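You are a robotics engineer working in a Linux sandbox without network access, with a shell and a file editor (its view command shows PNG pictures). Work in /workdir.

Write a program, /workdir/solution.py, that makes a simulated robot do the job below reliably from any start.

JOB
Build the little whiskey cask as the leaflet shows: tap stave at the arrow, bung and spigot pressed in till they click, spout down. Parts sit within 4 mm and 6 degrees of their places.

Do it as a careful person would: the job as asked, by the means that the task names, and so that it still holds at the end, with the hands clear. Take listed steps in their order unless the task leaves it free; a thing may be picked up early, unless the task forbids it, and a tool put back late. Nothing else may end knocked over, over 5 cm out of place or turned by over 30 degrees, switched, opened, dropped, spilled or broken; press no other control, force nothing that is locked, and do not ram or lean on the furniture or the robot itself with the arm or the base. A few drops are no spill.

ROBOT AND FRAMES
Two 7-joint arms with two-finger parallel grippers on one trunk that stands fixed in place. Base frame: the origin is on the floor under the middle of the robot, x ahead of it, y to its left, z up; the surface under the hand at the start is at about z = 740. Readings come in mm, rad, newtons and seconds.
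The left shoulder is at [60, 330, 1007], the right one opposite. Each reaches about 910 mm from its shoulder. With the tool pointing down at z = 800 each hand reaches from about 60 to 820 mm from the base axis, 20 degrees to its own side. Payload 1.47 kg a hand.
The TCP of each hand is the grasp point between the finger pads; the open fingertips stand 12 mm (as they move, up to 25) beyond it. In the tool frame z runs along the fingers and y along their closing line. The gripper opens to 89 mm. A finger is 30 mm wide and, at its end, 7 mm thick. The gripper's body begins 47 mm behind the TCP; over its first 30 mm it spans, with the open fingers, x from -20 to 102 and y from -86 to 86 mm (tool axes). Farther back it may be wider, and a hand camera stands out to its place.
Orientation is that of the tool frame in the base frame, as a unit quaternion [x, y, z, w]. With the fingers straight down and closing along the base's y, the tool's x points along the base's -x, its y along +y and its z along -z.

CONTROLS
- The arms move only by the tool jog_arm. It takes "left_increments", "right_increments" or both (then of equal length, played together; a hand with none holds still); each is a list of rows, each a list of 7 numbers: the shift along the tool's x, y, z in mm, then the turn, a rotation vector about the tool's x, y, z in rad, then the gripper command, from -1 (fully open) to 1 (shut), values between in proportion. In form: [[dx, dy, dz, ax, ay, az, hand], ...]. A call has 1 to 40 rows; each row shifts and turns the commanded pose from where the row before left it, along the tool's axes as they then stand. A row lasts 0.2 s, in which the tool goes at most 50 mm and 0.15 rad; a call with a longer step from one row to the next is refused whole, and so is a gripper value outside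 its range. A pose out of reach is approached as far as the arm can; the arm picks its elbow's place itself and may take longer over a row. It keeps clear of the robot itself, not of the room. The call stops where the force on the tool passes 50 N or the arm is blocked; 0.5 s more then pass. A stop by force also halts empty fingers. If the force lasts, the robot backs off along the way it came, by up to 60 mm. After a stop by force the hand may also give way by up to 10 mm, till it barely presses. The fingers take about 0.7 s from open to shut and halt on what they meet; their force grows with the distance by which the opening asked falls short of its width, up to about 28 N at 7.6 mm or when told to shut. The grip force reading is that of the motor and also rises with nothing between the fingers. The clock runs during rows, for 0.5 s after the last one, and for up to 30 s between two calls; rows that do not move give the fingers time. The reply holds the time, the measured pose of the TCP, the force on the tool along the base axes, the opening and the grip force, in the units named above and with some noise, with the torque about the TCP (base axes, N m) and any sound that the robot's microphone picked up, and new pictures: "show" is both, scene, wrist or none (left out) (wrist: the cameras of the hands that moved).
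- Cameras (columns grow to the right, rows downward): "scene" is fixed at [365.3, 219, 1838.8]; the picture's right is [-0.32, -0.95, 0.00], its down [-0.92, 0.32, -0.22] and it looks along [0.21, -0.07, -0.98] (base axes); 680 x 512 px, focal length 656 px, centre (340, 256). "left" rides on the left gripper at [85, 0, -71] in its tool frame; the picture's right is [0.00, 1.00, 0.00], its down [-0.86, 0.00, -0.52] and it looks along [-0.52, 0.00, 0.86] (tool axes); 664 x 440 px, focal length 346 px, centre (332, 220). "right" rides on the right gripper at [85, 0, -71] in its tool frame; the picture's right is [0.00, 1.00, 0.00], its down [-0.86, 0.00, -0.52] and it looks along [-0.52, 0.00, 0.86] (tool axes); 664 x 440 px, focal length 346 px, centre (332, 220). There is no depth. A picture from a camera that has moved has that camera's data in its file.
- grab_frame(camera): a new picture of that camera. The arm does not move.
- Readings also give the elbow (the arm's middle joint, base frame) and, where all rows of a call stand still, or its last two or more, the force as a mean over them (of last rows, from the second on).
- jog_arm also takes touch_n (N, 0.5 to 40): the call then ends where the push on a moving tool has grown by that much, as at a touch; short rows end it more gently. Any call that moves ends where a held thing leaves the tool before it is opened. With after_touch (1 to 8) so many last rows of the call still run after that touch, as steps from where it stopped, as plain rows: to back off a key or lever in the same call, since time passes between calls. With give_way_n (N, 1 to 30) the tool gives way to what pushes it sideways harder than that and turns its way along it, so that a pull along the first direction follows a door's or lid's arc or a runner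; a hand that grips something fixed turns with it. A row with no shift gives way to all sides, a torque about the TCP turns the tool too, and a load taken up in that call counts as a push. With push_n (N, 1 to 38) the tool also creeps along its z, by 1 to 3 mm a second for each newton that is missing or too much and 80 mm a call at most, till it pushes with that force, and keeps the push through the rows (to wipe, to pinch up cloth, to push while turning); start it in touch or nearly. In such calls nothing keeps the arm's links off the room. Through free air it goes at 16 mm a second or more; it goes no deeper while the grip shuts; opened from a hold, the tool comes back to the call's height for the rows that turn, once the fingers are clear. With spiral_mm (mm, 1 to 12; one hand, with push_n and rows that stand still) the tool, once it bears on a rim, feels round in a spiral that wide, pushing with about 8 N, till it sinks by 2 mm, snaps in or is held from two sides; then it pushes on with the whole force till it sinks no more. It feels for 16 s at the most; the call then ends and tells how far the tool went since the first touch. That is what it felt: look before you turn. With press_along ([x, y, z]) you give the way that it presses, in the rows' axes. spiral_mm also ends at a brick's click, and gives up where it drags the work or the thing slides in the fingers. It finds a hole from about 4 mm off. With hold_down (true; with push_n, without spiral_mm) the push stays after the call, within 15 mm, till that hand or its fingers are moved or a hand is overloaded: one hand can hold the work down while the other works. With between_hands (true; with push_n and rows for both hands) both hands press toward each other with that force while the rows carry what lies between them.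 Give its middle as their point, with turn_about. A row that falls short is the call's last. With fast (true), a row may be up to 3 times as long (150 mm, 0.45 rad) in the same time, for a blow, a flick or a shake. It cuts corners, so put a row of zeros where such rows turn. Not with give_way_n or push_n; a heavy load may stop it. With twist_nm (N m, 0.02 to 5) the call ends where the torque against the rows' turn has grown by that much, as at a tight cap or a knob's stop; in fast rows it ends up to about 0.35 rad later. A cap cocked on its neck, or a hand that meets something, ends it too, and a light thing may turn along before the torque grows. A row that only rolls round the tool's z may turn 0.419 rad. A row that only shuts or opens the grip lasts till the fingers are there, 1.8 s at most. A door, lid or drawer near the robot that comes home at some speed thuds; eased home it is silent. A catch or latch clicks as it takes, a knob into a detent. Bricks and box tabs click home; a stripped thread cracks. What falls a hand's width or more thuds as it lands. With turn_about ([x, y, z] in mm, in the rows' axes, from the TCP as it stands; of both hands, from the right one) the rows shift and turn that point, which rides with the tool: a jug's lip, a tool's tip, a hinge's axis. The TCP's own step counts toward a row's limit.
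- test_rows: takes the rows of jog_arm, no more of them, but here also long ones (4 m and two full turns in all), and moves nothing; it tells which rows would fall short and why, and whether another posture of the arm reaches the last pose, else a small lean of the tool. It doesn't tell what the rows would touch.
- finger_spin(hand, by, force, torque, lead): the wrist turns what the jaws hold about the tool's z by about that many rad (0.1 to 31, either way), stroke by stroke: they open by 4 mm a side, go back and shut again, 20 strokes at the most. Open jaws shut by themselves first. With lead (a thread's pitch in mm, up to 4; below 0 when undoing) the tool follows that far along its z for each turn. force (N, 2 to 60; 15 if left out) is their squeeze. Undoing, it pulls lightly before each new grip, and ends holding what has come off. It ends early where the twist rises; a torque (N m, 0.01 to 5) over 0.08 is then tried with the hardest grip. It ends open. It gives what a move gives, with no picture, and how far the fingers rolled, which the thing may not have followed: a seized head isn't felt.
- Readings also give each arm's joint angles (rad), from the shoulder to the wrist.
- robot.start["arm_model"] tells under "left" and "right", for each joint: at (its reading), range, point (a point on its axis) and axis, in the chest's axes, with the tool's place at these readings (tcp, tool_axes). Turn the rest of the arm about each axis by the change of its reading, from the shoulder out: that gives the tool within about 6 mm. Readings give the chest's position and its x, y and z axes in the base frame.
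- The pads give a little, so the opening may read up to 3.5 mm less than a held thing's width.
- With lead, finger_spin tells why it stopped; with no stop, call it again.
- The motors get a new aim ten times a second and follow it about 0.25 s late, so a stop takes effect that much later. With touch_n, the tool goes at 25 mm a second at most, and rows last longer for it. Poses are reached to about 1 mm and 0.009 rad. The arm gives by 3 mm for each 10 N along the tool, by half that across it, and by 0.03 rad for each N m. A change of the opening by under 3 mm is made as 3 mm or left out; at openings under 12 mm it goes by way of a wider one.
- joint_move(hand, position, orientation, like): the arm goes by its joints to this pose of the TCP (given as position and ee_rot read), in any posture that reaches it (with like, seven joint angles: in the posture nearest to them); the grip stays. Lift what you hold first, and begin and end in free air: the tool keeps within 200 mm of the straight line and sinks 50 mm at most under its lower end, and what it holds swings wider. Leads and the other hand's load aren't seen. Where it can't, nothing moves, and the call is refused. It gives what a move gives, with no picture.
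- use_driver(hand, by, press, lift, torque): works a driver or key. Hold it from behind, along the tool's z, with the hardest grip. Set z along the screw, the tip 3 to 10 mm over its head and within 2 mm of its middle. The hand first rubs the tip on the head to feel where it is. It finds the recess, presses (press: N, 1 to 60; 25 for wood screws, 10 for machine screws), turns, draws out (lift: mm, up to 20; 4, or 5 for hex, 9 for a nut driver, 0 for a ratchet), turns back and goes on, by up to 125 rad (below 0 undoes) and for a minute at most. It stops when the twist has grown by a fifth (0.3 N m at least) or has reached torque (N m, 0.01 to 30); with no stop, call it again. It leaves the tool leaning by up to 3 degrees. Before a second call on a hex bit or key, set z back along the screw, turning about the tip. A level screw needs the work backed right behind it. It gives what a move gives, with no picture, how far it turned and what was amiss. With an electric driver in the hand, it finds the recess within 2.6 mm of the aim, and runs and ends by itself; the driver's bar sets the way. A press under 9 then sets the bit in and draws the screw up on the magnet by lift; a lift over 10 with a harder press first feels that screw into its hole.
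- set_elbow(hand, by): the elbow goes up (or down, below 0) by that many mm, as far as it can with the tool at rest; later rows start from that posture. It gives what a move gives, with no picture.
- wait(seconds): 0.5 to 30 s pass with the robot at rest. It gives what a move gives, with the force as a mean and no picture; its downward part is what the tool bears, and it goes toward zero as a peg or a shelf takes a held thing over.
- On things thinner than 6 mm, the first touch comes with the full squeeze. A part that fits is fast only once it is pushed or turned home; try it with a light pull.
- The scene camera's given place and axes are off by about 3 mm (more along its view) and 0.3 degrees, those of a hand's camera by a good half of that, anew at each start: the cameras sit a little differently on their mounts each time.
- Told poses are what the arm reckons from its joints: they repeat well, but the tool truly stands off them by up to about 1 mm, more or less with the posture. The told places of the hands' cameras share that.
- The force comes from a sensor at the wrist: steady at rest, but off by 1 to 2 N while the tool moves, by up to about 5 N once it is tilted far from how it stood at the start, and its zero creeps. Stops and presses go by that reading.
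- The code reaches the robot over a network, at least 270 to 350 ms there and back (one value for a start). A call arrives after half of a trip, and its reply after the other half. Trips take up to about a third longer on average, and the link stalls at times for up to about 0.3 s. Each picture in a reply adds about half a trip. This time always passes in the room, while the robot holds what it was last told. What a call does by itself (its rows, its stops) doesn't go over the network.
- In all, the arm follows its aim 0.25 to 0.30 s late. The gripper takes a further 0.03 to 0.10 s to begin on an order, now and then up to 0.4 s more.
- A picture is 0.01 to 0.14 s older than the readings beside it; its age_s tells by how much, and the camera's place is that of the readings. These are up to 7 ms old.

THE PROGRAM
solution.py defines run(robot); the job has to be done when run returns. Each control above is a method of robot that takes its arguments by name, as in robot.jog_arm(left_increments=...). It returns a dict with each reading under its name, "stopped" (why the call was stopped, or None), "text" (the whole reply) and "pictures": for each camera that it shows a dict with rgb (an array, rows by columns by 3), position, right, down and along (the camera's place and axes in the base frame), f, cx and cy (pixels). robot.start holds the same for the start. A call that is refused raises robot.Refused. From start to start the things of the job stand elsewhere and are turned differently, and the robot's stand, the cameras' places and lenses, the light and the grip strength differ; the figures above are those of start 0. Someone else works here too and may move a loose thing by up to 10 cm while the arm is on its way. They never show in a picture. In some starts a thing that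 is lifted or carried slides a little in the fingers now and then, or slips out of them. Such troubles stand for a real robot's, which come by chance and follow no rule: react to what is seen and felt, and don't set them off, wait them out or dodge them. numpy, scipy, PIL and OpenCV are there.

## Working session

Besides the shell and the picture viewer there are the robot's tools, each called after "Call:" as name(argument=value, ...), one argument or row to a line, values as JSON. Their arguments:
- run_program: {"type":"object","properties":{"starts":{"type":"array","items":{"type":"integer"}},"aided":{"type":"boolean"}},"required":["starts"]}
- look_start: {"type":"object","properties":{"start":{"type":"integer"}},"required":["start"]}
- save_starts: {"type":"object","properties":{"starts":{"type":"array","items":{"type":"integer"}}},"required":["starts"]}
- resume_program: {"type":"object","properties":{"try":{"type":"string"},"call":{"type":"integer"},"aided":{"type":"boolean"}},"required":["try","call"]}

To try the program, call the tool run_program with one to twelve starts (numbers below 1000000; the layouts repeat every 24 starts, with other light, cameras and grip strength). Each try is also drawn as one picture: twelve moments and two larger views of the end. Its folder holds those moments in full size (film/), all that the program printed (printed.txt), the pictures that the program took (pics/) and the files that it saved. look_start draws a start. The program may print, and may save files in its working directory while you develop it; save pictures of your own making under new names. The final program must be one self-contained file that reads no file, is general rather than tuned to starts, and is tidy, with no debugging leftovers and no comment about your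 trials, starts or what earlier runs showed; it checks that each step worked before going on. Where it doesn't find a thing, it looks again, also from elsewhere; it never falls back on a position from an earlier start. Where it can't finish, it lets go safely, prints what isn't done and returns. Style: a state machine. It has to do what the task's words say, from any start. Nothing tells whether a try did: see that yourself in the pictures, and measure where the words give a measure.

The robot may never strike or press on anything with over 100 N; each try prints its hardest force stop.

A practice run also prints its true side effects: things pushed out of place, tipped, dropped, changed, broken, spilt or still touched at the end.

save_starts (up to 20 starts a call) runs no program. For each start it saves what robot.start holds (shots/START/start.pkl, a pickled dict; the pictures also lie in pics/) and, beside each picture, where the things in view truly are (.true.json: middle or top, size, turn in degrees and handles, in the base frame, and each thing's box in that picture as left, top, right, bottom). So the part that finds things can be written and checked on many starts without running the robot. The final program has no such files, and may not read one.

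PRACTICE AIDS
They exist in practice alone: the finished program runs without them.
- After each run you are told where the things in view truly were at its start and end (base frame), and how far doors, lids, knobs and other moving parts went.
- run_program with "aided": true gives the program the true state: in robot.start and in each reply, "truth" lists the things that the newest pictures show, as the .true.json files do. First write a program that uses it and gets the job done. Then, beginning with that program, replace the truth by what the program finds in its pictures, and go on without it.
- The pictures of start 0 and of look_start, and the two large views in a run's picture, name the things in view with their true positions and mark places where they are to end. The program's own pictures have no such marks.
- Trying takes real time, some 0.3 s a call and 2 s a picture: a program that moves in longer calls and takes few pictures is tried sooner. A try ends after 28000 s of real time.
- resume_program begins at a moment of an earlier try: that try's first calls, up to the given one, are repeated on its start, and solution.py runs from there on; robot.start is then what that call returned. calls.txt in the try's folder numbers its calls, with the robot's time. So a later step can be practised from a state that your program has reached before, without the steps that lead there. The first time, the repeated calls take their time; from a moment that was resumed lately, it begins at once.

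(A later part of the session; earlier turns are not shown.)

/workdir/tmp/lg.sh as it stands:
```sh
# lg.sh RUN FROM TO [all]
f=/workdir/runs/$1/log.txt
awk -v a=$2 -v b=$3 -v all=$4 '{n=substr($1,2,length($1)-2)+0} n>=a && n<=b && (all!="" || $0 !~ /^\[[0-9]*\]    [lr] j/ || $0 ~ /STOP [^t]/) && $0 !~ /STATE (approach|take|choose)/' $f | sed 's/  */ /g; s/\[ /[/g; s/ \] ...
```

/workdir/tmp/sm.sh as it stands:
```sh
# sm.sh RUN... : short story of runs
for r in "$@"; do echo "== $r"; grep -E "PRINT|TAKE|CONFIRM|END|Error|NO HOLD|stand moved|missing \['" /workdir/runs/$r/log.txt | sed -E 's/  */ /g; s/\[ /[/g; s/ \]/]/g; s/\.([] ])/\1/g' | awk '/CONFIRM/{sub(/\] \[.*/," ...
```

```bash
cd /workdir; cat dev/debug.py; cat dev/exp.py; cat dev/conf.txt; bash tmp/sm.sh 020_start241 020_start244
```

```text
# ---- development hooks (not part of the final program)
import os, pickle, sys, time, traceback
np.set_printoptions(precision=2, suppress=True, linewidth=200)
LOG = open("log.txt", "w", buffering=1)
DBG = dict(calls=0, n=0, job=None, t0=time.time())
CONF = eval(open("/workdir/dev/conf.txt").read())
import builtins; _print = builtins.print
def log(*a): _print("[%d]" % DBG["calls"], *a, file=LOG)
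def deg(step): return (np.array(step) * [1, 1, 1, 57.3, 57.3, 57.3]).round(1)
def overlay(tag, views, things):
    ims = []
    for v in views[-4:]:
        im = cv2.resize((255 * (v.rgb[..., ::-1] / 255.) ** .7).astype(np.uint8), None, fx=2, fy=2, interpolation=cv2.INTER_CUBIC)
        for n, th in enumerate(things):
            k, w = v.shown_edges(th.kind.shape, th.pose)
            for p in (v.project(apply(th.pose, th.kind.shape.points[k])) + .5) * 2 - .5:
                cv2.circle(im, tuple(np.round(p).astype(int).tolist()), 1, [(0, 255, 0), (255, 0, 255), (255, 255, 0)][n % 3], -1)
        u = np.clip(v.project(things[0].middle) * 2 - 280, 0, v.size * 2 - 560).astype(int)
        ims.append(im[u[1]:u[1] + 560, u[0]:u[0] + 560])
    name = "d%03d_%s.jpg" % (DBG["calls"], tag.replace(" ", "_"))
    cv2.imwrite(name, np.hstack(ims))
def wrap(cls, name):
    def deco(f):
        old = getattr(cls, name)
        setattr(cls, name, lambda self, *a, **k: f(old, self, *a, **k))
    return deco
@wrap(View, "__init__")
def _(old, self, picture, *a, **k):
    old(self, picture, *a, **k); self.rgb = picture["rgb"]
@wrap(Arm, "snap")
def _(old, self):
    DBG["calls"] += 1; v = old(self); v.call = DBG["calls"]
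    pickle.dump(dict(lens=(v.f, *(v.centre + 0.5)), told=v.told, pose=v.pose, tool=self.tool, width=self.width, screens=v.screens, side=self.side,
                     held=self.held and (self.held.kind.name, self.held.pose), png=cv2.imencode(".png", v.rgb)[1]), open("v%03d.pkl" % DBG["calls"], "wb"))
    return v
@wrap(Arm, "call")
def _(old, self, control, **k):
    r = old(self, control, **k)
    DBG["calls"] += 1
    extra = [l for l in r["text"].split("\n") if l.split(":")[0] not in r]
    log("  ", self.side[0], control[:4], len(k.get(self.side + "_increments", [])), "T" if "touch_n" in k else "", self.tool[:3, 3].round(1), "w", self.width, "F", self.force, "t", r["t"],
        *(["STOP", r["stopped"]] if r["stopped"] else []), *extra)
    if "truth" in r: DBG["truth"] = r["truth"]
    return r
@wrap(Arm, "feel")
def _(old, self, *a, **k):
    left = old(self, *a, **k); log("feel left %.1f" % left); return left
@wrap(Bench, "refit")
def _(old, self, thing, views, *a, **k):
    before = thing.pose; ok = old(self, thing, views, *a, **k)
    log("refit", thing.kind.name, ok, "%.2f" % thing.score, thing.middle.round(1), "tilt %.1f" % np.degrees(thing.tilt), deg(offset(before, thing.pose)))
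    if len(views) < 5: overlay("refit", views, [thing])
    return ok
@wrap(Bench, "check_load")
def _(old, self, arm, views):
    before = arm.held.pose
    try: old(self, arm, views)
    finally:
        log("load %.2f" % arm.held.score, deg(offset(before, arm.held.pose))); overlay("load", views, [arm.load])
@wrap(Bench, "set_up_camera")
def _(old, self, arm, views):
    t = old(self, arm, views); log("camera", arm.side, deg(offset(SAME, arm.mount) * [1, 1, 1, 10, 10, 10]), "told", deg(offset(CAMERA, arm.camera)), "stand", t[:3, 3], np.degrees(bearing(t[:3, 0]))); return t
@wrap(Bench, "find_loose")
def _(old, self, views):
    m = old(self, views); log("missing", m, "strays", len(self.strays))
    for t in self.things: log("  ", t.kind.name, "%.2f" % t.score, t.middle.round(), "tilt %.0f" % np.degrees(t.tilt))
    return m
@wrap(Bench, "recheck")
def _(old, self, thing, views, *a):
    before = thing.pose; ok = old(self, thing, views, *a)
    if not ok or np.dot(apart(before, thing.pose), (1, 60)) > 1.5:
        log("recheck", thing.kind.name, ok, thing.middle.round(), deg(offset(before, thing.pose)))
        if not ok: overlay("recheck", views, [thing])
    return ok
@wrap(Bench, "move_stand")
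def _(old, self, t):
    log("stand moved", deg(offset(self.stand, t))); old(self, t)
@wrap(Job, "sighted")
def _(old, self, shape, t, views, *a, **k):
    m = old(self, shape, t, views, *a, **k); log("sighted", m is not SAME, deg(offset(t, m @ t))); return m
@wrap(Job, "confirm")
def _(old, self, step, thing, *a, **k):
    try: return old(self, step, thing, *a, **k)
    finally: log("CONFIRM", step, thing.kind.name, (self.misplaced(step, thing) * (1, 57.3)).round(1), deg(offset(PLACES[step], inv(self.stand) @ thing.pose)))
def describe(job):
    a, th = job.action, job.thing
    s = "%s %s %s tilt %.0f cost %.1f " % (job.hand.side, th.kind.name, th.middle.round(), np.degrees(th.tilt), a.cost)
    if isinstance(a, Grasp): return s + "final %d width %.1f open %.1f at %s way %s down %.0f" % (a.final, a.width, a.opening, a.pose[:3, 3].round(1), a.pose[:3, 2], np.degrees(np.arccos(-a.poses[0][2, 2])))
    return s + "SLIDE %s" % deg(offset(th.pose, a.goal))
@wrap(Job, "take")
def _(old, self): log("TAKE", describe(self)); return old(self)
@wrap(Job, "slide")
def _(old, self): log("TAKE", describe(self)); return old(self)
def print(*a): log("PRINT", *a); _print(*a)
KEEP = ("bounds", "side", "strays", "surveys", "calibrated", "moves", "troubles", "home")
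def dump(job, state):
    pack = lambda t: (t.kind.name, t.pose, t.score)
    d = {k: getattr(job, k) for k in KEEP}; d["bounds"] = None; d["hand"] = job.hand.side; d["final"] = getattr(job.action, "final", None); d["reading"] = {k: v for k, v in job.left.reading.items() if k not in ("pictures", "truth")}
    arms = {a.side: (a.camera, a.mount, a.post, a.aim, a.opening, a.held and pack(a.held), a.held_width) for a in (job.left, job.right)}
    pickle.dump((state, DBG["calls"], d, arms, [pack(t) for t in job.fixed.values()], [pack(t) for t in job.loose], {k: pack(t) for k, t in job.built.items()}), open("state%04d.pkl" % DBG["calls"], "wb"))
def restore(job, name):
    state, DBG["calls"], d, arms, fixed, loose, built = pickle.load(open(name, "rb"))
    un = lambda p: Thing(KINDS[p[0]], p[1], p[2])
    job.left.reading.update(d.pop("reading")); job.hand = getattr(job, d.pop("hand")); job.action = Grasp(SAME, 0, 0, d.pop("final"))
    job.__dict__.update(d); job.fixed = {p[0]: un(p) for p in fixed}; job.loose = [un(p) for p in loose]; job.built = {k: un(p) for k, p in built.items()}
    job.set_bounds()
    for a in (job.left, job.right):
        a.camera, a.mount, a.post, a.aim, a.opening, held, a.held_width = arms[a.side]; a.held = held and un(held)
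    return state
def run(robot):
    start = robot.start
    if start["t"] < 0.1: CONF["resume"] = None
    if isinstance(CONF.get("resume"), list):
        files = ["/workdir/runs/%s/state%04d.pkl" % r for r in CONF["resume"]]
        CONF["resume"] = min(files, key=lambda f: abs(pickle.load(open(f, "rb"))[2]["reading"]["t"] - start["t"]))
        log("RESUME", CONF["resume"], start["t"])
    real = dict(start)
    if CONF.get("resume"):
        robot.start = start = {**pickle.load(open(CONF["resume"], "rb"))[2]["reading"], "pictures": {s: dict(position=np.zeros(3), along=Z, right=X) for s in ("left", "right")}}
    job, state = Job(robot), "survey"
    if CONF.get("resume"): state = restore(job, CONF["resume"]); state = CONF.get("state", state)
    steps = 0
    try:
        if CONF.get("exp"):
            exec(open("/workdir/dev/exp.py").read(), globals()); state = exp(job, robot, real, state) or "done"
        while state != "done" and steps < CONF.get("steps", 9999) and state != CONF.get("until") and len(job.built) < CONF.get("built", 99) and job.troubles < CONF.get("troubles", 99):
            if state not in ("approach", "take", "slide") and job.calibrated: dump(job, state)
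            log("STATE", state, "built", len(job.built), "real %.0f" % (time.time() - DBG["t0"]))
            state = job.step(state); steps += 1
        dump(job, state)
    except Exception:
        log(traceback.format_exc()); _print(traceback.format_exc()[-500:])
    log("END", state, "built", len(job.built), "real %.0f" % (time.time() - DBG["t0"]))
    _print("END", state, "built", len(job.built), "calls", DBG["calls"])
def exp(job, robot, real, state):
    log("cwd", os.getcwd())
    if int(job.left.tool[0, 3]) % 2:
        log("NO HOLD"); Job.hold_cask = lambda self, arm: None
    return state
dict(exp=1,troubles=4)
== 020_start241
[23] missing ['oak stave', 'oak stave', 'oak stave'] strays 8647
[29] stand moved [-2.1 -0.3 0 0 -0 0]
[40] left tap stave [568 357 809] tilt 0 cost 1.7 ! down 0 => 0 tap stave [0.4 0.5]
[72] left stave [619 219 809] tilt 1 cost 1.6 ! down 1 => 1 oak stave [1.3 0.4]
[110] left stave [535 192 749] tilt 90 cost 6.8 final 0 at [0 -23.7 38.9] way [0 0.97 -0.26] down 18
[136] left stave [383 347 803] tilt 0 cost 1.6 ! down 0 => 2 oak stave [1.5 0.9]
[169] left stave [672 297 768] tilt 98 cost 8.7 final 0 at [0 -16.6 -28.3] way [0 0.5 0.87] down 52
[202] left stave [400 400 749] tilt 88 cost 5.5 final 0 at [0 -21 41] way [0 0.71 -0.71] down 44
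[210] PRINT take: the oak stave slipped out of the left hand
[241] left stave [401 251 749] tilt 89 cost 4.2 final 0 at [0 -16 28.2] way [0 0.5 -0.87] down 59
[271] left stave [422 257 803] tilt 0 cost 2.1 ! down 0 => 3 oak stave [1.4 0.5]
[300] left stave [590 432 749] tilt 91 cost 4.8 final 0 at [0 -23 50] way [0 0.71 -0.71] down 46
[327] left stave [421 259 803] tilt 0 cost 1.9 ! down 0[340] PRINT set_stave: the stave met something on its way down
[348] PRINT set_stave: the stave met something on its way down
 => 4 oak stave [1.5 0.8]
[374] left stave [692 381 754] tilt 85 cost 4.7 final 0 at [0 -15.4 28.4] way [0 0.71 -0.71] down 40
[402] left stave [420 260 803] tilt 0 cost 1.5 ! down 0 => 5 oak stave [3 1.7]
[431] left stave [392 388 749] tilt 90 cost 6.4 final 0 at [0 -22.3 39] way [0 0.87 -0.5] down 30
[466] left stave [423 257 803] tilt 0 cost 1.6 ! down 0 => 6 oak stave [2.2 0.7]
[495] left stave [712 450 749] tilt 90 cost 9.1 final 0 at [0 -22 -50.1] way [0 0.77 0.64] down 40
[527] left stave [422 279 749] tilt 89 cost 5.1 final 0 at [0 -23 39.4] way [0 0.87 -0.5] down 30
[555] left stave [420 279 803] tilt 0 cost 1.6 ! down 0 => 7 oak stave [0.8 0.9]
[589] right iron hoop [415 -53 746] tilt 0 cost 1.3 ! down 0 => 8 iron hoop [1 0.5]
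[623] right copper hoop [725 -101 746] tilt 0 cost 1.8 ! down 0 => 9 copper hoop [1.1 0.3]
[656] right brass hoop [424 -286 746] tilt 0 cost 1.3 ! down 0 => 10 brass hoop [1.8 1.4]
[688] right head [827 -272 754] tilt 0 cost 2.4 ! down 24 => 11 head [2.8 1.2]
[717] left bung [761 10 762] tilt 0 cost 2.8 ! down 15 => 12 bung [6.2 3.2]
[770] PRINT press_home: the bung doesn't click
[795] missing ['bung'] strays 0
[795] PRINT choose: no bung can be taken
[818] missing ['bung'] strays 0
[818] PRINT choose: no bung can be taken
[841] missing ['bung'] strays 0
[841] PRINT choose: no bung can be taken
[841] END recover built 12 real 1502
== 020_start244
[31] stand moved [-1.9 0.8 0 0 0 0.2]
[38] PRINT choose: no tap stave can be taken
[65] left tap stave [422 367 806] tilt 0 cost 1.7 ! down 0 => 0 tap stave [1 0.5]
[95] left stave [778 244 803] tilt 0 cost 4.8 final 0 at [6.3 -2.7 59.5] way [-0.42 0 -0.91] down 25
[121] left stave [340 361 803] tilt 0 cost 2.0 ! down 0 => 1 oak stave [0.8 0.8]
[157] left stave [613 251 754] tilt 90 cost 5.4 final 0 at [0 -20.2 23.8] way [0 0.87 -0.5] down 31
[182] left stave [339 258 803] tilt 0 cost 1.8 ! down 0 => 2 oak stave [1.7 1.4]
[215] PRINT approach: the oak stave isn't where it was
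[243] left stave [399 262 749] tilt 86 cost 5.4 final 0 at [0 -19.6 25.6] way [0 0.71 -0.71] down 41
[272] left stave [379 262 803] tilt 0 cost 2.0 ! down 0 => 3 oak stave [2.1 1.3]
[302] left stave [508 516 749] tilt 90 cost 4.8 final 0 at [0 -22.2 42.2] way [0 0.71 -0.71] down 45
[330] left stave [360 280 803] tilt 0 cost 2.0 ! down 0 => 4 oak stave [0.8 1.7]
[360] left stave [564 527 749] tilt 90 cost 4.5 final 0 at [0 19.2 -0.8] way [0 -0.71 -0.71] down 45
[388] left stave [360 281 803] tilt 0 cost 1.8 ! down 0 => 5 oak stave [1.7 0.8]
[423] left stave [400 187 749] tilt 90 cost 5.2 final 0 at [0 18.4 -5.6] way [0 -0.97 -0.26] down 15
[453] left stave [339 321 803] tilt 0 cost 1.6 ! down 0 => 6 oak stave [2.3 1.5]
[485] left stave [492 310 755] tilt 90 cost 10.8 final 0 at [0 -32.6 45] way [0 0.87 -0.5] down 30
[491] PRINT take: the oak stave isn't between the fingers as it should be
[517] missing ['oak stave'] strays 4721
[517] PRINT choose: no oak stave can be taken
[548] left stave [487 306 755] tilt 93 cost 12.7 final 0 at [0 -32.9 -9.1] way [0 0.71 -0.71] down 48
[577] left stave [360 261 803] tilt 0 cost 1.6 ! down 0 => 7 oak stave [1.7 0.5]
[611] right iron hoop [574 -129 747] tilt 0 cost 1.5 ! down 0 => 8 iron hoop [1.3 0.5]
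[644] right copper hoop [729 -109 747] tilt 0 cost 1.7 ! down 0 => 9 copper hoop [1.2 0.3]
[672] right brass hoop [399 -236 747] tilt 0 cost 1.3 ! down 0 => 10 brass hoop [0.5 0.1]
[706] right head [694 -269 754] tilt 0 cost 1.7 ! down 0 => 11 head [2.2 0.3]
[734] right bung [705 27 752] tilt 89 cost 6.2 final 0 at [-5.2 19.3 6.5] way [0.26 -0.97 -0] down 15
[744] PRINT set_down: the bung slipped out of the right hand
[772] left bung [427 265 751] tilt 69 cost 4.4 ! down 28 => 12 bung [5.3 4.8]
[824] PRINT press_home: the bung doesn't click
[875] PRINT press_home: the bung doesn't click
[924] PRINT press_home: the bung doesn't click
[973] PRINT press_home: the bung doesn't click
[973] END recover built 13 real 1859
```

```bash
cd /workdir; W=170 bash tmp/lg.sh 020_start244 785 880 all | head -120; ls runs/020_start244 | grep -v -E '^(v|d|state)[0-9]'; sed -n 795,830p runs/020_start244/calls.txt | cut -c1-250
```

```text
[787] load 0.53 [1.2 0.2 0.1 0.9 1.2 1.9]
[787] sighted True [-1.6 -0.3 -0.8 0. 0. -0.]
[788] l jog_ 3 [581.3 70.9 950.9] w 23.5 F [0.1 -0.6 -0.1] t 1302.8
[789] l jog_ 1 [581.4 70.9 951.3] w 23.5 F [0. -0.7 -0.1] t 1303.8
[790] l jog_ 1 [582.1 71.9 951.2] w 23.5 F [0.2 -0.6 0.1] t 1304.8
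[792] load 0.54 [0.7 0.1 -0.1 0.8 -1.1 1.]
[792] sighted True [-1.4 -0.3 -0.9 0. 0. 0.]
[793] l jog_ 1 [581.9 72.1 950.] w 23.5 F [0.2 -0.3 0.2] t 1307.0
[794] l jog_ 8 T [582. 71.9 941.8] w 23.5 F [0.4 -1.1 0.6] t 1309.5 STOP stopped in row 8 (left hand): the force on the tool changed by as much as was asked; the commande
[794] feel left 6.5
[795] l jog_ 4 [581.3 68.4 936.8] w 23.5 F [2. 1.7 8.2] t 1326.9
[796] l jog_ 1 [581.2 68.8 936.4] w 35.7 F [-0.1 -0.5 0.] t 1328.5
[797] l jog_ 5 [541.8 91.7 955.1] w 35.7 F [0. -0.4 0.] t 1330.3
[799] refit bung True 0.37 [597.6 57. 914.9] tilt 4.8 [-1.2 1.6 -2. -4.2 2.1 -7.1]
[799] CONFIRM 12 bung [5.3 4.8] [0.6 1.2 5.1 4.2 -2.6 54.3]
[799] STATE press_home built 13 real 1419
[800] l jog_ 1 [542.2 91.5 955.1] w 0.0 F [0. -0.4 0.] t 1332.7
[801] l join 0 [541.6 91.3 1025.8] w 0.0 F [0. -0.9 -0.1] t 1334.3
[802] l join 0 [597.9 57.9 983.9] w 0.0 F [0. -0.1 0.] t 1337.3
[803] l jog_ 3 [597.7 58.1 961.] w 0.0 F [-0.3 0.1 0.4] t 1338.8
[804] l jog_ 10 T [598.2 57.9 955.] w 0.0 F [-0.2 -0.2 1.2] t 1341.1 STOP stopped in row 8 (left hand): the force on the tool changed by as much as was asked; the command
[804] feel left 8.3
[805] l jog_ 1 [598.2 57.9 954.9] w 0.0 F [-0.2 -0.1 2.2] t 1342.1
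[806] l jog_ 1 [598.2 58. 954.9] w 0.0 F [-0.6 0.2 5.] t 1343.1
[807] l jog_ 1 [598.4 57.9 954.8] w 0.0 F [-1.4 0.8 6.6] t 1344.3
[808] l jog_ 1 [598.4 58. 954.7] w 0.0 F [-0.9 0.4 8.2] t 1345.4
[809] l jog_ 1 [598.4 57.8 954.7] w 0.0 F [-1.2 0.5 9.4] t 1346.4
[810] l jog_ 1 [598.6 57.6 954.6] w 0.0 F [-2.1 0.9 12.] t 1347.4
[811] l jog_ 1 [598.8 57.4 954.4] w 0.0 F [-2.6 0.9 13.4] t 1348.5
[812] l jog_ 1 [599. 57.1 954.3] w 0.0 F [-3. 1.3 14.7] t 1349.5
[813] l jog_ 1 [598.9 57.1 954.2] w 0.0 F [-2.6 0.9 16.8] t 1350.5
[814] l jog_ 1 [598.9 57. 954.] w 0.0 F [-2.7 1.1 17.9] t 1351.5
[815] l jog_ 1 [598.9 56.6 954.1] w 0.0 F [-3.6 1.4 20.4] t 1352.5
[816] l jog_ 1 [599.1 56.5 954.] w 0.0 F [-4.1 1.7 21.9] t 1353.5
[817] l jog_ 1 [599.3 56.3 953.7] w 0.0 F [-4.6 1.9 23.1] t 1354.6
[818] l jog_ 1 [599.2 56.4 953.6] w 0.0 F [-4.3 1.6 24.3] t 1355.6
[819] l jog_ 1 [599.8 56. 953.] w 0.0 F [-5.6 2.3 26.7] t 1356.6
[820] l jog_ 1 [599.9 55.8 953.] w 0.0 F [-5.8 2.4 28.4] t 1357.6
[821] l jog_ 1 [600.1 55.6 952.9] w 0.0 F [-6.1 2.6 29.5] t 1358.7
[822] l jog_ 1 [599.7 56.5 949.3] w 0.0 F [-0.1 0.4 1.6] t 1359.5 STOP stopped in row 1 (left hand): the force on the tool passed its limit at 50 N (the readings are from
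[823] l jog_ 1 [599.8 56.4 949.4] w 0.0 F [-0.4 0.6 1.2] t 1360.5
[824] l jog_ 4 [598.3 57.8 983.4] w 0.0 F [-0.2 -0.2 0.1] t 1362.1
[824] PRINT press_home: the bung doesn't click
[824] STATE recover built 13 real 1495
[824] STATE survey built 13 real 1495
[825] l jog_ 11 [420. 430.9 1028.5] w 0.0 F [0.1 0.3 0.] t 1365.2
[826] r join 0 [360.3 -179.4 1004.5] w 88.8 F [0.2 -0.4 0.1] t 1367.8
[828] r jog_ 5 [520.2 -223.6 1001.4] w 88.8 F [0.8 -0.3 0.6] t 1370.2
[830] r jog_ 5 [667.9 -157.9 999.3] w 88.8 F [0.5 -0.1 0.] t 1372.5
[832] r jog_ 5 [563.7 -13.7 1001.2] w 88.8 F [0.4 -0.5 0.1] t 1375.7
[834] r jog_ 5 [371.5 -39.7 1003.6] w 88.8 F [0.7 -0.6 0.2] t 1378.8
[836] r join 0 [420.1 -430.2 1030.5] w 88.8 F [0.2 -0.4 -0.1] t 1381.7
[837] l join 0 [378.7 240. 1008.3] w 0.0 F [0.1 -0.1 0.1] t 1384.3
[838] l jog_ 1 [378.8 239.8 1009.1] w 88.8 F [0. -0.3 0.1] t 1386.0
[840] l jog_ 6 [525.3 200.6 1003.7] w 88.8 F [0. -0.6 0.3] t 1388.5
[842] l join 0 [691.4 239.6 1001.2] w 88.8 F [0. -0.6 -0.1] t 1391.1
[844] l jog_ 6 [710.4 478.5 1001.1] w 88.8 F [-0.1 -0.5 -0.1] t 1393.7
[846] l jog_ 6 [506.2 499.7 1004.] w 88.8 F [0.1 -0.4 0.] t 1396.4
[848] l jog_ 6 [346.8 497.8 999.1] w 88.8 F [0. -0.8 0.2] t 1399.1
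[849] recheck iron hoop True [599. 58. 840.] [0.4 -1. -0.5 0.3 -0.2 0.]
[849] recheck head True [599. 57. 895.] [-0.3 -2.2 -0.7 -0.6 -0.6 0.]
[849] missing [] strays 0
[849] stand 0.58 [586. 59. 761.] tilt 0
[849] rack 0.62 [522. 328. 751.] tilt 0
[849] holder 0.69 [756. 120. 754.] tilt 0
[849] leaflet 0.76 [897. 27. 873.] tilt 0
[849] spigot 0.71 [753. 145. 774.] tilt 1
[849] tap stave 0.64 [546. 62. 828.] tilt 0
[849] oak stave 0.67 [560. 24. 827.] tilt 0
[849] oak stave 0.59 [595. 6. 827.] tilt 1
[849] oak stave 0.62 [632. 19. 826.] tilt 0
[849] oak stave 0.53 [650. 54. 827.] tilt 1
[849] oak stave 0.69 [639. 91. 827.] tilt 0
[849] oak stave 0.68 [601. 110. 827.] tilt 1
[849] oak stave 0.65 [564. 96. 826.] tilt 0
[849] iron hoop 0.74 [599. 58. 840.] tilt 1
[849] copper hoop 0.68 [599. 57. 860.] tilt 0
[849] brass hoop 0.65 [599. 57. 881.] tilt 0
[849] head 0.65 [599. 57. 895.] tilt 1
[849] bung 0.37 [598. 57. 915.] tilt 5
[849] STATE press_home built 13 real 1527
[850] l jog_ 1 [347.1 497.9 999.2] w 0.0 F [0. -0.8 0.1] t 1402.4
[851] l join 0 [597.8 57.4 983.8] w 0.0 F [-0.1 -0.1 -0.1] t 1406.1
[852] l jog_ 3 [597.3 58.5 961.5] w 0.0 F [0. 0. 0.1] t 1407.5
[853] l jog_ 1 [598. 58.2 959.9] w 0.0 F [-0.1 -0.1 0.] t 1408.5
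[854] l jog_ 1 [598. 58.2 960.3] w 0.0 F [-0.1 0. 0.] t 1409.5
[855] l jog_ 10 T [597.8 58.2 949.2] w 0.0 F [-0.4 0.2 1.] t 1412.5 STOP stopped in row 10 (left hand): the force on the tool changed by as much as was asked; the command
[855] feel left 2.5
[856] l jog_ 1 [597.8 58.1 949.2] w 0.0 F [-0.3 0.2 2.2] t 1413.5
[857] l jog_ 1 [597.9 58.1 949.2] w 0.0 F [-1.1 0.7 5.3] t 1414.5
[858] l jog_ 1 [598.3 57.9 949.2] w 0.0 F [-2.2 1.2 8.] t 1415.6
[859] l jog_ 1 [598.2 58. 949.1] w 0.0 F [-1.4 0.7 8.9] t 1416.6
[860] l jog_ 1 [598.6 58. 949.3] w 0.0 F [-2.6 1.4 10.6] t 1417.6
[861] l jog_ 1 [598.6 58. 949.2] w 0.0 F [-3. 1.4 13.2] t 1418.6
[862] l jog_ 1 [598.7 57.9 949.2] w 0.0 F [-3.2 1.4 14.4] t 1419.6
[863] l jog_ 1 [599. 57.8 949.2] w 0.0 F [-4. 1.9 16.8] t 1420.7
[864] l jog_ 1 [599.4 57.7 949.2] w 0.0 F [-4.4 2.1 18.1] t 1421.7
[865] l jog_ 1 [599.4 57.7 949.2] w 0.0 F [-4.5 2. 20.4] t 1422.7
[866] l jog_ 1 [599.5 57.7 949.2] w 0.0 F [-4.8 2.2 21.7] t 1423.7
[867] l jog_ 1 [599.9 57.5 949.2] w 0.0 F [-5.7 2.6 24.3] t 1424.8
[868] l jog_ 1 [599.8 57.6 949.1] w 0.0 F [-5.1 2. 25.1] t 1425.8
[869] l jog_ 1 [600.4 57.2 949.2] w 0.0 F [-7. 3.2 28.1] t 1426.8
[870] l jog_ 1 [600.6 57.1 949.1] w 0.0 F [-6.8 2.9 29.1] t 1427.8
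[871] l jog_ 1 [600.7 57. 949.1] w 0.0 F [-7.5 3.4 31.6] t 1428.8
[872] l jog_ 1 [600.8 56.8 949.1] w 0.0 F [-7.5 4.3 32.9] t 1429.8
[873] l jog_ 1 [600.8 56.9 949.1] w 0.0 F [-7.7 3.4 35.] t 1430.9
[874] l jog_ 1 [600.7 57. 949.1] w 0.0 F [-5.8 2.5 26.5] t 1431.9
[875] l jog_ 4 [595.6 58.6 962.7] w 0.0 F [-0.2 -0.1 -0.3] t 1433.5
[875] PRINT press_home: the bung doesn't click
[875] STATE recover built 13 real 1616
[875] STATE survey built 13 real 1616
[876] l jog_ 11 [419.4 430.5 1019.1] w 0.0 F [0.1 -0.5 -0.2] t 1436.6
[877] r jog_ 5 [406.6 -252. 1011.4] w 88.8 F [0.4 -0.4 0.1] t 1438.6
[879] r jog_ 5 [576.5 -285.9 1013.1] w 88.8 F [0.6 -0.4 0.2] t 1441.7
calls.txt
film
film.png
log.txt
pics
printed.txt
solution.py
795 1326.9 s jog_arm
796 1328.5 s jog_arm
797 1330.3 s jog_arm
798 1330.6 s grab_frame
799 1331.1 s grab_frame
800 1332.7 s jog_arm
801 1334.3 s joint_move
802 1337.3 s joint_move
803 1338.8 s jog_arm
804 1341.1 s jog_arm
805 1342.1 s jog_arm
806 1343.1 s jog_arm
807 1344.3 s jog_arm
808 1345.4 s jog_arm
809 1346.4 s jog_arm
810 1347.4 s jog_arm
811 1348.5 s jog_arm
812 1349.5 s jog_arm
813 1350.5 s jog_arm
814 1351.5 s jog_arm
815 1352.5 s jog_arm
816 1353.5 s jog_arm
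817 1354.6 s jog_arm
818 1355.6 s jog_arm
819 1356.6 s jog_arm
820 1357.6 s jog_arm
821 1358.7 s jog_arm
822 1359.5 s jog_arm
823 1360.5 s jog_arm
824 1362.1 s jog_arm
825 1365.2 s jog_arm
826 1367.8 s joint_move
827 1368.1 s grab_frame
828 1370.2 s jog_arm
829 1370.5 s grab_frame
830 1372.5 s jog_arm
```

```bash
cd /workdir; bash tmp/sm.sh 020_start242 020_start243; cat tmp/lg.sh; cat tmp/mo.py; cat tmp/st.py
```

```text
== 020_start242
[0] NO HOLD
[30] stand moved [1.1 2.8 -0 0 -0 0.1]
[42] left tap stave [567 359 808] tilt 0 cost 1.8 ! down 0 => 0 tap stave [1.1 0.2]
[73] left stave [608 320 807] tilt 0 cost 1.6 ! down 0 => 1 oak stave [1.8 0.9]
[105] left stave [875 311 803] tilt 0 cost 4.4 final 0 at [0 -5.3 4.3] way [0 0.71 -0.71] down 45
[130] PRINT set_down: the oak stave didn't stay as it was set down
[161] left stave [359 331 749] tilt 89 cost 5.1 final 0 at [0 -19.2 47.7] way [0 0.5 -0.87] down 59
[174] PRINT set_down: the oak stave slipped out of the left hand
[200] missing ['oak stave'] strays 2289
[204] left stave [648 455 749] tilt 90 cost 5.8 final 0 at [0 -18.9 16.6] way [0 0.97 -0.26] down 15
[234] left stave [420 281 803] tilt 0 cost 1.8 ! down 0[240] PRINT take: the oak stave slipped out of the left hand
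[270] left stave [509 266 749] tilt 90 cost 4.4 final 0 at [0 18.1 1.3] way [0 -0.97 -0.26] down 15
[301] left stave [421 280 803] tilt 0 cost 2.2 ! down 0 => 2 oak stave [2.3 0.6]
[332] left stave [663 241 768] tilt 89 cost 6.2 final 0 at [0 25.7 3.3] way [0 -0.97 -0.26] down 19
[358] left stave [422 281 803] tilt 0 cost 2.1 ! down 0 => 3 oak stave [2.4 0.5]
[391] left stave [352 194 749] tilt 90 cost 7.1 final 0 at [0 -21 46.2] way [0 0.97 -0.26] down 16
[397] PRINT take: the oak stave slipped out of the left hand
[428] left stave [347 194 749] tilt 90 cost 7.2 final 0 at [0 -21.1 38.2] way [0 0.97 -0.26] down 16
[462] left stave [421 281 803] tilt 1 cost 2.0 ! down 1 => 4 oak stave [2.7 0.9]
[493] left stave [762 279 765] tilt 100 cost 8.1 final 0 at [0 -17.4 -36.6] way [0 0.5 0.87] down 50
[505] PRINT set_down: the oak stave slipped out of the left hand
[535] left stave [816 321 749] tilt 90 cost 5.4 final 0 at [0 -24.1 66.1] way [0 0.71 -0.71] down 45
[563] left stave [422 280 803] tilt 0 cost 1.7 ! down 0 => 5 oak stave [2.9 1.1]
[600] left stave [511 202 749] tilt 90 cost 7.2 final 0 at [0 -20.9 -3.9] way [0 0.97 -0.26] down 16
[623] PRINT set_down: the oak stave didn't stay as it was set down
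[652] left stave [379 201 749] tilt 90 cost 5.2 final 0 at [0 -23.1 39.5] way [0 0.87 -0.5] down 30
[684] left stave [421 260 803] tilt 0 cost 1.6 ! down 0 => 6 oak stave [3.7 1.8]
[714] PRINT set_stave: the oak stave isn't in its place
[744] left stave [715 202 754] tilt 90 cost 9.2 final 0 at [0 -24.6 12.4] way [0 0.87 -0.5] down 31
[772] left stave [381 301 803] tilt 0 cost 1.8 ! down 0 => 7 oak stave [3.6 0.4]
[797] PRINT set_stave: the oak stave isn't in its place
[826] right iron hoop [551 -111 746] tilt 0 cost 1.4 ! down 0 => 8 iron hoop [1.1 0.1]
[858] right copper hoop [730 -108 746] tilt 0 cost 1.6 ! down 0 => 9 copper hoop [0.3 0.4]
[887] right brass hoop [487 -269 746] tilt 0 cost 1.4 ! down 0 => 10 brass hoop [1 0.3]
[916] right head [722 -270 754] tilt 0 cost 1.8 ! down 0[925] PRINT set_head: the head slipped out of the right hand
[951] missing ['head'] strays 0
[951] PRINT choose: no head can be taken
[978] right head [581 -47 761] tilt 1 cost 2.2 ! down 13[984] PRINT take: the fingers met something on the way to the head
[1015] right head [582 -46 761] tilt 1 cost 2.1 ! down 12[1019] PRINT take: the fingers met something on the way to the head
[1019] END recover built 11 real 1919
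== 020_start243
[0] NO HOLD
[23] missing ['iron hoop'] strays 0
[29] stand moved [0.1 0.3 -0 -0 -0 0.2]
[41] left stave [630 151 772] tilt 68 cost 4.7 final 0 at [0 -8.6 -0.2] way [0 0.97 -0.26] down 18
[69] left tap stave [565 356 808] tilt 0 cost 1.7 ! down 0 => 0 tap stave [2 0.6]
[99] left stave [419 300 803] tilt 0 cost 1.5 ! down 0 => 1 oak stave [0.8 1.4]
[133] left stave [567 284 807] tilt 0 cost 2.0 ! down 0 => 2 oak stave [0.6 1.2]
[164] left stave [822 341 803] tilt 0 cost 4.1 final 0 at [6.3 -2.7 59.5] way [-0.42 0 -0.91] down 25
[191] left stave [420 298 803] tilt 0 cost 2.0 ! down 0 => 3 oak stave [1.8 1]
[220] PRINT approach: the oak stave isn't where it was
[248] PRINT approach: the oak stave isn't where it was
[272] missing ['iron hoop'] strays 0
[276] PRINT approach: the oak stave isn't where it was
[307] PRINT approach: the oak stave isn't where it was
[307] END recover built 4 real 598
# lg.sh RUN FROM TO [all]
f=/workdir/runs/$1/log.txt
awk -v a=$2 -v b=$3 -v all=$4 '{n=substr($1,2,length($1)-2)+0} n>=a && n<=b && (all!="" || $0 !~ /^\[[0-9]*\]    [lr] j/ || $0 ~ /STOP [^t]/) && $0 !~ /STATE (approach|take|choose)/' $f | sed 's/  */ /g; s/\[ /[/g; s/ \]/]/g' | cut -c1-${W:-170}
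import sys,glob,cv2,numpy as np
run=sys.argv[1];ims=[]
for a in sys.argv[2:]:
    f=glob.glob('/workdir/runs/%s/d%03d_*.jpg'%(run,int(a)))
    if f: im=cv2.imread(f[0]);ims+=[im[:,k:k+560] for k in range(0,im.shape[1],560)]
    else: import pickle;ims.append(cv2.resize((255*(cv2.imdecode(pickle.load(open('/workdir/runs/%s/v%03d.pkl'%(run,int(a)),'rb'))['png'],1)[...,::-1]/255.)**.7).astype(np.uint8),(560,371)))
    cv2.putText(ims[-1],a,(5,20),0,.7,(255,255,255),2)
sys.path.insert(0,'/workdir/tmp');from data import tile
tile([np.ascontiguousarray(i) for i in ims],3,sc=0.85)
"""load a dumped state into a dry job"""
from dry import *
def state(run,n):
    r=Fake();j=Job(r);r.job=j;r.state=None
    st,_,d,arms,fixed,loose,built=pickle.load(open('/workdir/runs/%s/state%04d.pkl'%(run,n),'rb'));un=lambda p:Thing(KINDS[p[0]],p[1],p[2])
    j.left.reading.update(d.pop("reading")); j.hand=getattr(j,d.pop("hand")); j.action=Grasp(SAME,0,0,d.pop("final"))
    j.__dict__.update(d); j.fixed={p[0]:un(p) for p in fixed}; j.loose=[un(p) for p in loose]; j.built={k:un(p) for k,p in built.items()}
    j.set_bounds()
    for a in (j.left,j.right):
        a.camera,a.mount,a.post,a.aim,a.opening,held,a.held_width=arms[a.side][:7]; a.held=held and un(held)
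    return j,st
def view(run,n):
    d=pickle.load(open('/workdir/runs/%s/v%03d.pkl'%(run,n),'rb'));t=d['told'];rgb=cv2.imdecode(d['png'],1)
    c=d.get('lens') or LENS(run,d['side'])
    v=View(dict(position=t[:3,3],along=t[:3,2],right=t[:3,0],rgb=rgb,f=c[0],cx=c[1],cy=c[2]),inv(t)@d['pose'],[d['screens']]);v.rgb=rgb;v.d=d
    return v
def LENS(run,side):
    import json
    for f in sorted(glob.glob('/workdir/runs/%s/pics/*%s*.json'%(run,side))):
        c=json.load(open(f));return c['f'],c['cx'],c['cy']
```

```bash
cd /workdir; W=150 bash tmp/lg.sh 020_start242 105 131 all | cut -c1-130; echo; W=150 bash tmp/lg.sh 020_start242 161 175 all| cut -c1-130
```

```text
[105] refit oak stave True 0.62 [874.5 311.5 802.5] tilt 0.1 [0.3 -0.2 -0. -0.2 0. -0.6]
[105] recheck oak stave True [760. 280. 763.] [-0.7 -0.5 -3.2 -0.9 0.1 -0.1]
[105] TAKE left oak stave [875. 311. 803.] tilt 0 cost 4.4 final 0 width 45.3 open 54.3 at [0. -5.3 4.3] way [0. 0.71 -0.71] down 
[106] l jog_ 1 [832.8 352.9 860.3] w 54.2 F [-0.3 -0.5 -0.2] t 235.2
[107] l jog_ 1 [832.8 352.8 860.5] w 54.2 F [-0.2 -0.5 -0.1] t 236.4
[108] l jog_ 2 [852.4 333. 832.2] w 54.2 F [-0.4 -0.2 -0.2] t 237.8
[109] l jog_ 8 T [870.3 315.1 806.4] w 54.2 F [-0.3 -0.6 -0.2] t 240.3
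[109] feel left -0.1
[110] l jog_ 1 [870.6 314.9 806.8] w 45.0 F [-0.3 -0.2 0.] t 242.1
[111] l jog_ 7 [855.6 315.6 881.5] w 45.0 F [-0.1 -0.4 -0.5] t 244.6
[111] STATE set_down built 2 real 281
[113] l join 0 [827.6 315.5 951.6] w 45.0 F [-0.4 -0.5 -1.1] t 246.8
[114] l join 0 [402.6 255.6 1001.5] w 44.3 F [0. -0.9 -0.6] t 251.0
[115] l join 0 [402.5 255.4 852.1] w 44.3 F [-0.2 -0.2 -1.1] t 252.6
[117] load 0.55 [2.1 -0.1 0.3 -4.6 -7.2 -3.5]
[118] l jog_ 2 [401.3 256. 817.7] w 44.3 F [-0.2 -0.5 -1.] t 255.3
[119] l jog_ 1 [401.9 257.3 816.2] w 44.3 F [0.1 -0.4 -0.7] t 256.4
[120] l jog_ 1 [401.3 257.3 816.8] w 44.3 F [-0.2 -0.5 -0.6] t 257.5
[122] load 0.58 [0.4 0.1 -0.2 -0.7 -1.2 -1.2]
[123] l jog_ 1 [400.8 257.8 812.4] w 44.3 F [-0.2 -0.6 -0.7] t 260.0
[124] l jog_ 1 [400.7 257.9 812.3] w 44.3 F [-0.2 -0.6 -0.6] t 261.1
[125] l jog_ 1 [400.4 258.1 812.1] w 44.3 F [0. -0.6 -0.5] t 262.3
[126] l jog_ 4 T [400.8 257.7 811.5] w 44.3 F [-0.2 -0.7 0.1] t 263.9 STOP stopped in row 4 (left hand): the force on the tool cha
[126] feel left 3.2
[127] l jog_ 1 [400.8 257.7 811.5] w 65.1 F [-0.2 -0.7 -0.1] t 265.4
[128] l jog_ 5 [412.1 229.3 851.6] w 65.1 F [0.2 -0.7 -0.4] t 267.4
[130] refit oak stave False 0.58 [399.9 260.3 804.9] tilt 0.2 [0. 0. 0. -0. -0. 0.]
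[130] PRINT set_down: the oak stave didn't stay as it was set down
[130] STATE recover built 2 real 308
[130] STATE survey built 2 real 308
[131] l join 0 [419.9 430.1 1029.7] w 65.1 F [-0.3 -0.7 -0.2] t 270.9

[161] refit oak stave True 0.70 [358.9 330.7 748.6] tilt 88.9 [-0. -0.1 0.1 0.4 0. 0.1]
[161] TAKE left oak stave [359. 331. 749.] tilt 89 cost 5.1 final 0 width 41.1 open 57.1 at [0. -19.2 47.7] way [0. 0.5 -0.87] dow
[162] l jog_ 1 [301. 426.6 806.7] w 56.7 F [-0.5 -0.6 -0.5] t 338.0
[163] l jog_ 1 [301. 426.6 806.7] w 56.7 F [-0.3 -0.6 -0.5] t 339.1
[164] l jog_ 2 [318.9 397.4 787.3] w 56.7 F [-0.2 -0.1 -0.3] t 340.4
[165] l jog_ 1 [318.8 397.6 787.5] w 56.7 F [-0.2 -0.2 -0.5] t 341.6
[166] l jog_ 8 T [335.1 371.6 768.5] w 56.7 F [-0.6 -0.3 -0.1] t 344.1
[166] feel left -0.1
[167] l jog_ 1 [335. 371.5 768.6] w 41.2 F [-0.5 -0.1 0.] t 345.9
[168] l jog_ 6 [334.5 371.1 843.8] w 41.2 F [-0.3 -0.3 -1.] t 348.1
[168] STATE set_down built 2 real 388
[169] l join 0 [399.6 261.3 894.7] w 41.2 F [-0.1 -0.5 -1.] t 351.9
[170] r join 0 [458.3 -141.8 952.] w 88.7 F [0.9 0.9 0.1] t 354.9
[173] load 0.59 [0.8 0.7 -1.4 -1. -1. -0.3]
[174] l jog_ 2 [400.3 262.7 858.7] w 11.5 F [0.4 -0.6 0.1] t 359.2 STOP stopped in row 2 (left hand): the held thing left the tool
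[174] PRINT set_down: the oak stave slipped out of the left hand
[174] STATE recover built 2 real 402
[175] l jog_ 3 [399.8 260.3 893.5] w 11.5 F [-0.1 -0.5 -1.1] t 360.7
[175] STATE survey built 2 real 404
```

```bash
cd /workdir; W=150 bash tmp/lg.sh 020_start242 234 241 all | cut -c1-200; echo; W=150 bash tmp/lg.sh 020_start242 391 398 all| cut -c1-200;  echo; W=150 bash tmp/lg.sh 020_start242 493 506 all| cut -c1-200; echo; W=150 bash tmp/lg.sh 020_start242 916 926 all| cut -c1-200
```

```text
[234] refit oak stave True 0.68 [419.6 281.1 802.5] tilt 0.1 [0.3 -0.7 -0.1 0.4 -0.1 -0.4]
[234] TAKE left oak stave [420. 281. 803.] tilt 0 cost 1.8 final 1 width 11.5 open 27.5 at [-2. -2.7 60.4] way [0. 0. -1.] down 0
[235] l jog_ 1 [422.5 283. 938.4] w 27.6 F [0.1 -0.2 -0.5] t 486.8
[236] l jog_ 1 [422.5 283. 938.4] w 27.6 F [0.1 -0.2 -0.5] t 487.9
[237] l jog_ 2 [422.5 282.7 899.3] w 27.6 F [0.1 -0.3 -0.3] t 489.2
[238] l jog_ 8 T [422.6 282.9 862.8] w 27.6 F [-0.1 -0.5 -0.5] t 491.7
[238] feel left -0.2
[239] l jog_ 1 [422.4 282.8 862.8] w 11.5 F [-0.2 -0.6 -0.5] t 493.2
[240] l jog_ 6 [421.9 282.8 938.5] w 0.0 F [0.1 -0.8 -0.4] t 495.3 STOP stopped in row 6 (left hand): the held thing left the tool; the commanded pose
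[240] PRINT take: the oak stave slipped out of the left hand
[240] STATE recover built 2 real 553
[241] l jog_ 1 [422. 282.9 938.1] w 0.0 F [0. -0.7 -0.7] t 496.4
[241] STATE survey built 2 real 554

[391] refit oak stave True 0.66 [352.4 193.7 748.6] tilt 90.0 [1.1 -0.7 -0.1 1.1 -0.8 0.2]
[391] TAKE left oak stave [352. 194. 749.] tilt 90 cost 7.1 final 0 width 41.0 open 57.0 at [0. -21. 46.2] way [0. 0.97 -0.26] down 16
[392] l jog_ 1 [302.8 236.8 842.4] w 56.7 F [-0.5 -0.4 0.] t 786.1
[393] l jog_ 1 [302.8 236.9 842.4] w 56.7 F [-0.4 -0.2 -0.1] t 787.2
[394] l jog_ 2 [309.2 228.5 804.5] w 56.7 F [-0.3 -0.2 -0.2] t 788.5
[395] l jog_ 8 T [315.5 221.1 769.7] w 56.7 F [-0.7 -0.5 -0.3] t 791.0
[395] feel left 0.0
[396] l jog_ 1 [315.4 221.2 769.9] w 41.2 F [-0.7 -0.4 -0.3] t 792.9
[397] l jog_ 6 [315.3 220.9 844.6] w 0.0 F [-0.5 -0.2 -0.3] t 794.8 STOP stopped in row 6 (left hand): the held thing left the tool; the commanded pos
[397] PRINT take: the oak stave slipped out of the left hand
[397] STATE recover built 4 real 853
[398] l jog_ 1 [315.5 221.1 844.4] w 0.0 F [-0.4 -0.2 -0.4] t 795.9
[398] STATE survey built 4 real 854

[493] refit oak stave True 0.63 [761.8 279.5 765.] tilt 100.3 [0.9 -1.2 -0.9 0.1 0.5 0.1]
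[493] TAKE left oak stave [762. 279. 765.] tilt 100 cost 8.1 final 0 width 43.8 open 59.8 at [0. -17.4 -36.6] way [0. 0.5 0.87] down 50
[494] l jog_ 1 [676. 307.8 837.] w 60.1 F [-0.3 -0.5 -0.4] t 982.9
[495] l jog_ 1 [676.2 307.4 836.6] w 60.1 F [-0.5 -0.4 -0.2] t 984.0
[496] l jog_ 2 [704.1 298.4 811.3] w 60.1 F [-0.8 -0.1 -0.4] t 985.3
[497] l jog_ 1 [703.7 298.3 811.6] w 60.1 F [-0.8 -0.3 -0.5] t 986.4
[498] l jog_ 1 [704.6 297.6 812.5] w 60.1 F [-0.6 -0.3 -0.1] t 987.5
[499] l jog_ 8 T [730.5 289.2 789.2] w 60.1 F [-0.7 -0.5 -0.4] t 990.8
[499] feel left 0.3
[500] l jog_ 1 [730.4 289.3 790.2] w 44.0 F [-0.9 -0.2 1.9] t 992.7
[501] l jog_ 6 [731.3 289.5 863.6] w 44.0 F [-0.5 -0.5 -0.9] t 995.6
[501] STATE set_down built 5 real 1037
[503] l join 0 [731.8 289.2 1013.] w 44.0 F [-0.5 -0.1 -0.9] t 998.3
[504] l join 0 [581.2 361.2 872.9] w 44.0 F [-0.2 -0.1 -1.3] t 1000.8
[505] l join 0 [438.3 291.7 961.6] w 0.0 F [-0.3 0.1 -1.] t 1004.0 STOP stopped (left hand): the held thing left the tool; the commanded pose is now t
[505] PRINT set_down: the oak stave slipped out of the left hand
[505] STATE recover built 5 real 1045
[505] STATE survey built 5 real 1045
[506] l join 0 [420.4 430.3 1030.] w 0.0 F [-0.3 -0.4 -0.2] t 1007.6

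[916] refit head True 0.69 [722.1 -270.2 754.2] tilt 0.1 [-0.3 -0.4 -0.2 0.1 0.3 2.5]
[916] TAKE right head [722. -270. 754.] tilt 0 cost 1.8 final 1 width 31.6 open 47.6 at [0. 0. 40.1] way [0. 0. -1.] down 0
[917] r jog_ 1 [721.8 -270.5 855.3] w 48.0 F [-0.1 0.4 0.5] t 1700.0
[918] r jog_ 1 [721.8 -270.5 855.3] w 48.0 F [0. 0.3 0.4] t 1701.1
[919] r jog_ 2 [721.7 -270.4 816.5] w 48.0 F [-0.1 0.3 0.8] t 1702.6
[920] r jog_ 1 [721.7 -270.4 816.3] w 48.0 F [0.1 0.4 0.5] t 1703.7
[921] r jog_ 8 T [722.5 -270.2 780.2] w 48.0 F [0.1 -0.2 0.9] t 1706.2
[921] feel left 0.0
[922] r jog_ 1 [722.5 -270.1 780.4] w 31.9 F [0.2 0.1 1.] t 1707.7
[923] r jog_ 10 [720.9 -270.1 934.5] w 31.9 F [0. 0. -0.5] t 1710.6
[923] STATE set_head built 11 real 1738
[925] r jog_ 10 [610.2 -38.5 949.4] w 0.0 F [0.2 0.2 0.7] t 1713.7 STOP stopped in row 7 (right hand): the held thing left the tool; the commanded pos
[925] PRINT set_head: the head slipped out of the right hand
[925] STATE recover built 11 real 1743
[926] r jog_ 22 [720.7 -270.2 935.4] w 0.0 F [0.5 0.2 0.2] t 1719.0
[926] STATE survey built 11 real 1747
```

```bash
cd /workdir; W=150 bash tmp/lg.sh 020_start242 949 1019 | grep -v -E "^\[[0-9]*\] (stand|rack|holder|leaflet|oak|tap|iron|copper|brass|spigot|bung) " | cut -c1-160; ls runs/020_start242/d9[5-9]* runs/020_start242/d10[0-9][0-9]*; python3 tmp/mo.py 020_start242 978 1015
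```

```text
[951] recheck bung False [805. 13. 751.] [-0.2 -0.4 0. -0.1 -0. -0.1]
[951] recheck tap stave True [613. 75. 827.] [-0.3 1.1 -0.6 0.2 -0. 0.6]
[951] recheck oak stave True [520. 104. 827.] [-0.3 -0.9 -0.3 0.3 0.4 -0.1]
[951] recheck oak stave True [601. 39. 827.] [0.1 -1. -0. -0.1 0.3 0.7]
[951] missing ['head'] strays 0
[951] PRINT choose: no head can be taken
[951] STATE recover built 11 real 1797
[951] STATE survey built 11 real 1797
[974] recheck bung False [804. 10. 756.] [0. 0. 0. -0. -0. 0.]
[974] recheck tap stave True [613. 78. 827.] [0.3 2.9 0.8 -0.2 0.2 0.7]
[974] missing [] strays 0
[974] head 0.55 [581. -46. 760.] tilt 0
[978] refit head True 0.56 [581. -46.9 761.1] tilt 0.8 [0.2 -0.5 0.9 0.3 -0.4 -7.5]
[978] TAKE right head [581. -47. 761.] tilt 1 cost 2.2 final 1 width 31.8 open 47.8 at [0. -0. 42.8] way [0.18 -0.1 -0.98] down 13
[984] r jog_ 8 T [581. -47.9 795.2] w 47.7 F [0.3 0.5 1.1] t 1842.6 STOP stopped in row 8 (right hand): the force on the tool changed by as much as wa
[984] feel left 5.4
[984] PRINT take: the fingers met something on the way to the head
[984] STATE recover built 11 real 1868
[985] STATE survey built 11 real 1870
[1009] recheck head True [582. -46. 761.] [1.2 0.8 -0.4 -0.2 0.4 -0.]
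[1009] recheck tap stave True [613. 78. 827.] [-0.2 0.4 0.1 -0.2 0.2 1.]
[1009] missing [] strays 0
[1009] head 0.56 [582. -46. 761.] tilt 0
[1015] refit head True 0.50 [582.4 -46.2 761.2] tilt 1.0 [0.2 -0.1 0.4 0.4 -0.3 0.1]
[1015] TAKE right head [582. -46. 761.] tilt 1 cost 2.1 final 1 width 31.8 open 47.8 at [0. 0. 42.8] way [0.1 0.18 -0.98] down 12
[1019] r jog_ 8 T [582.7 -47.4 795.1] w 48.0 F [-0.4 0.6 1.4] t 1902.6 STOP stopped in row 8 (right hand): the force on the tool changed by as much as
[1019] feel left 5.4
[1019] PRINT take: the fingers met something on the way to the head
[1019] END recover built 11 real 1919
runs/020_start242/d1015_refit.jpg
runs/020_start242/d951_recheck.jpg
runs/020_start242/d974_recheck.jpg
runs/020_start242/d978_refit.jpg
```

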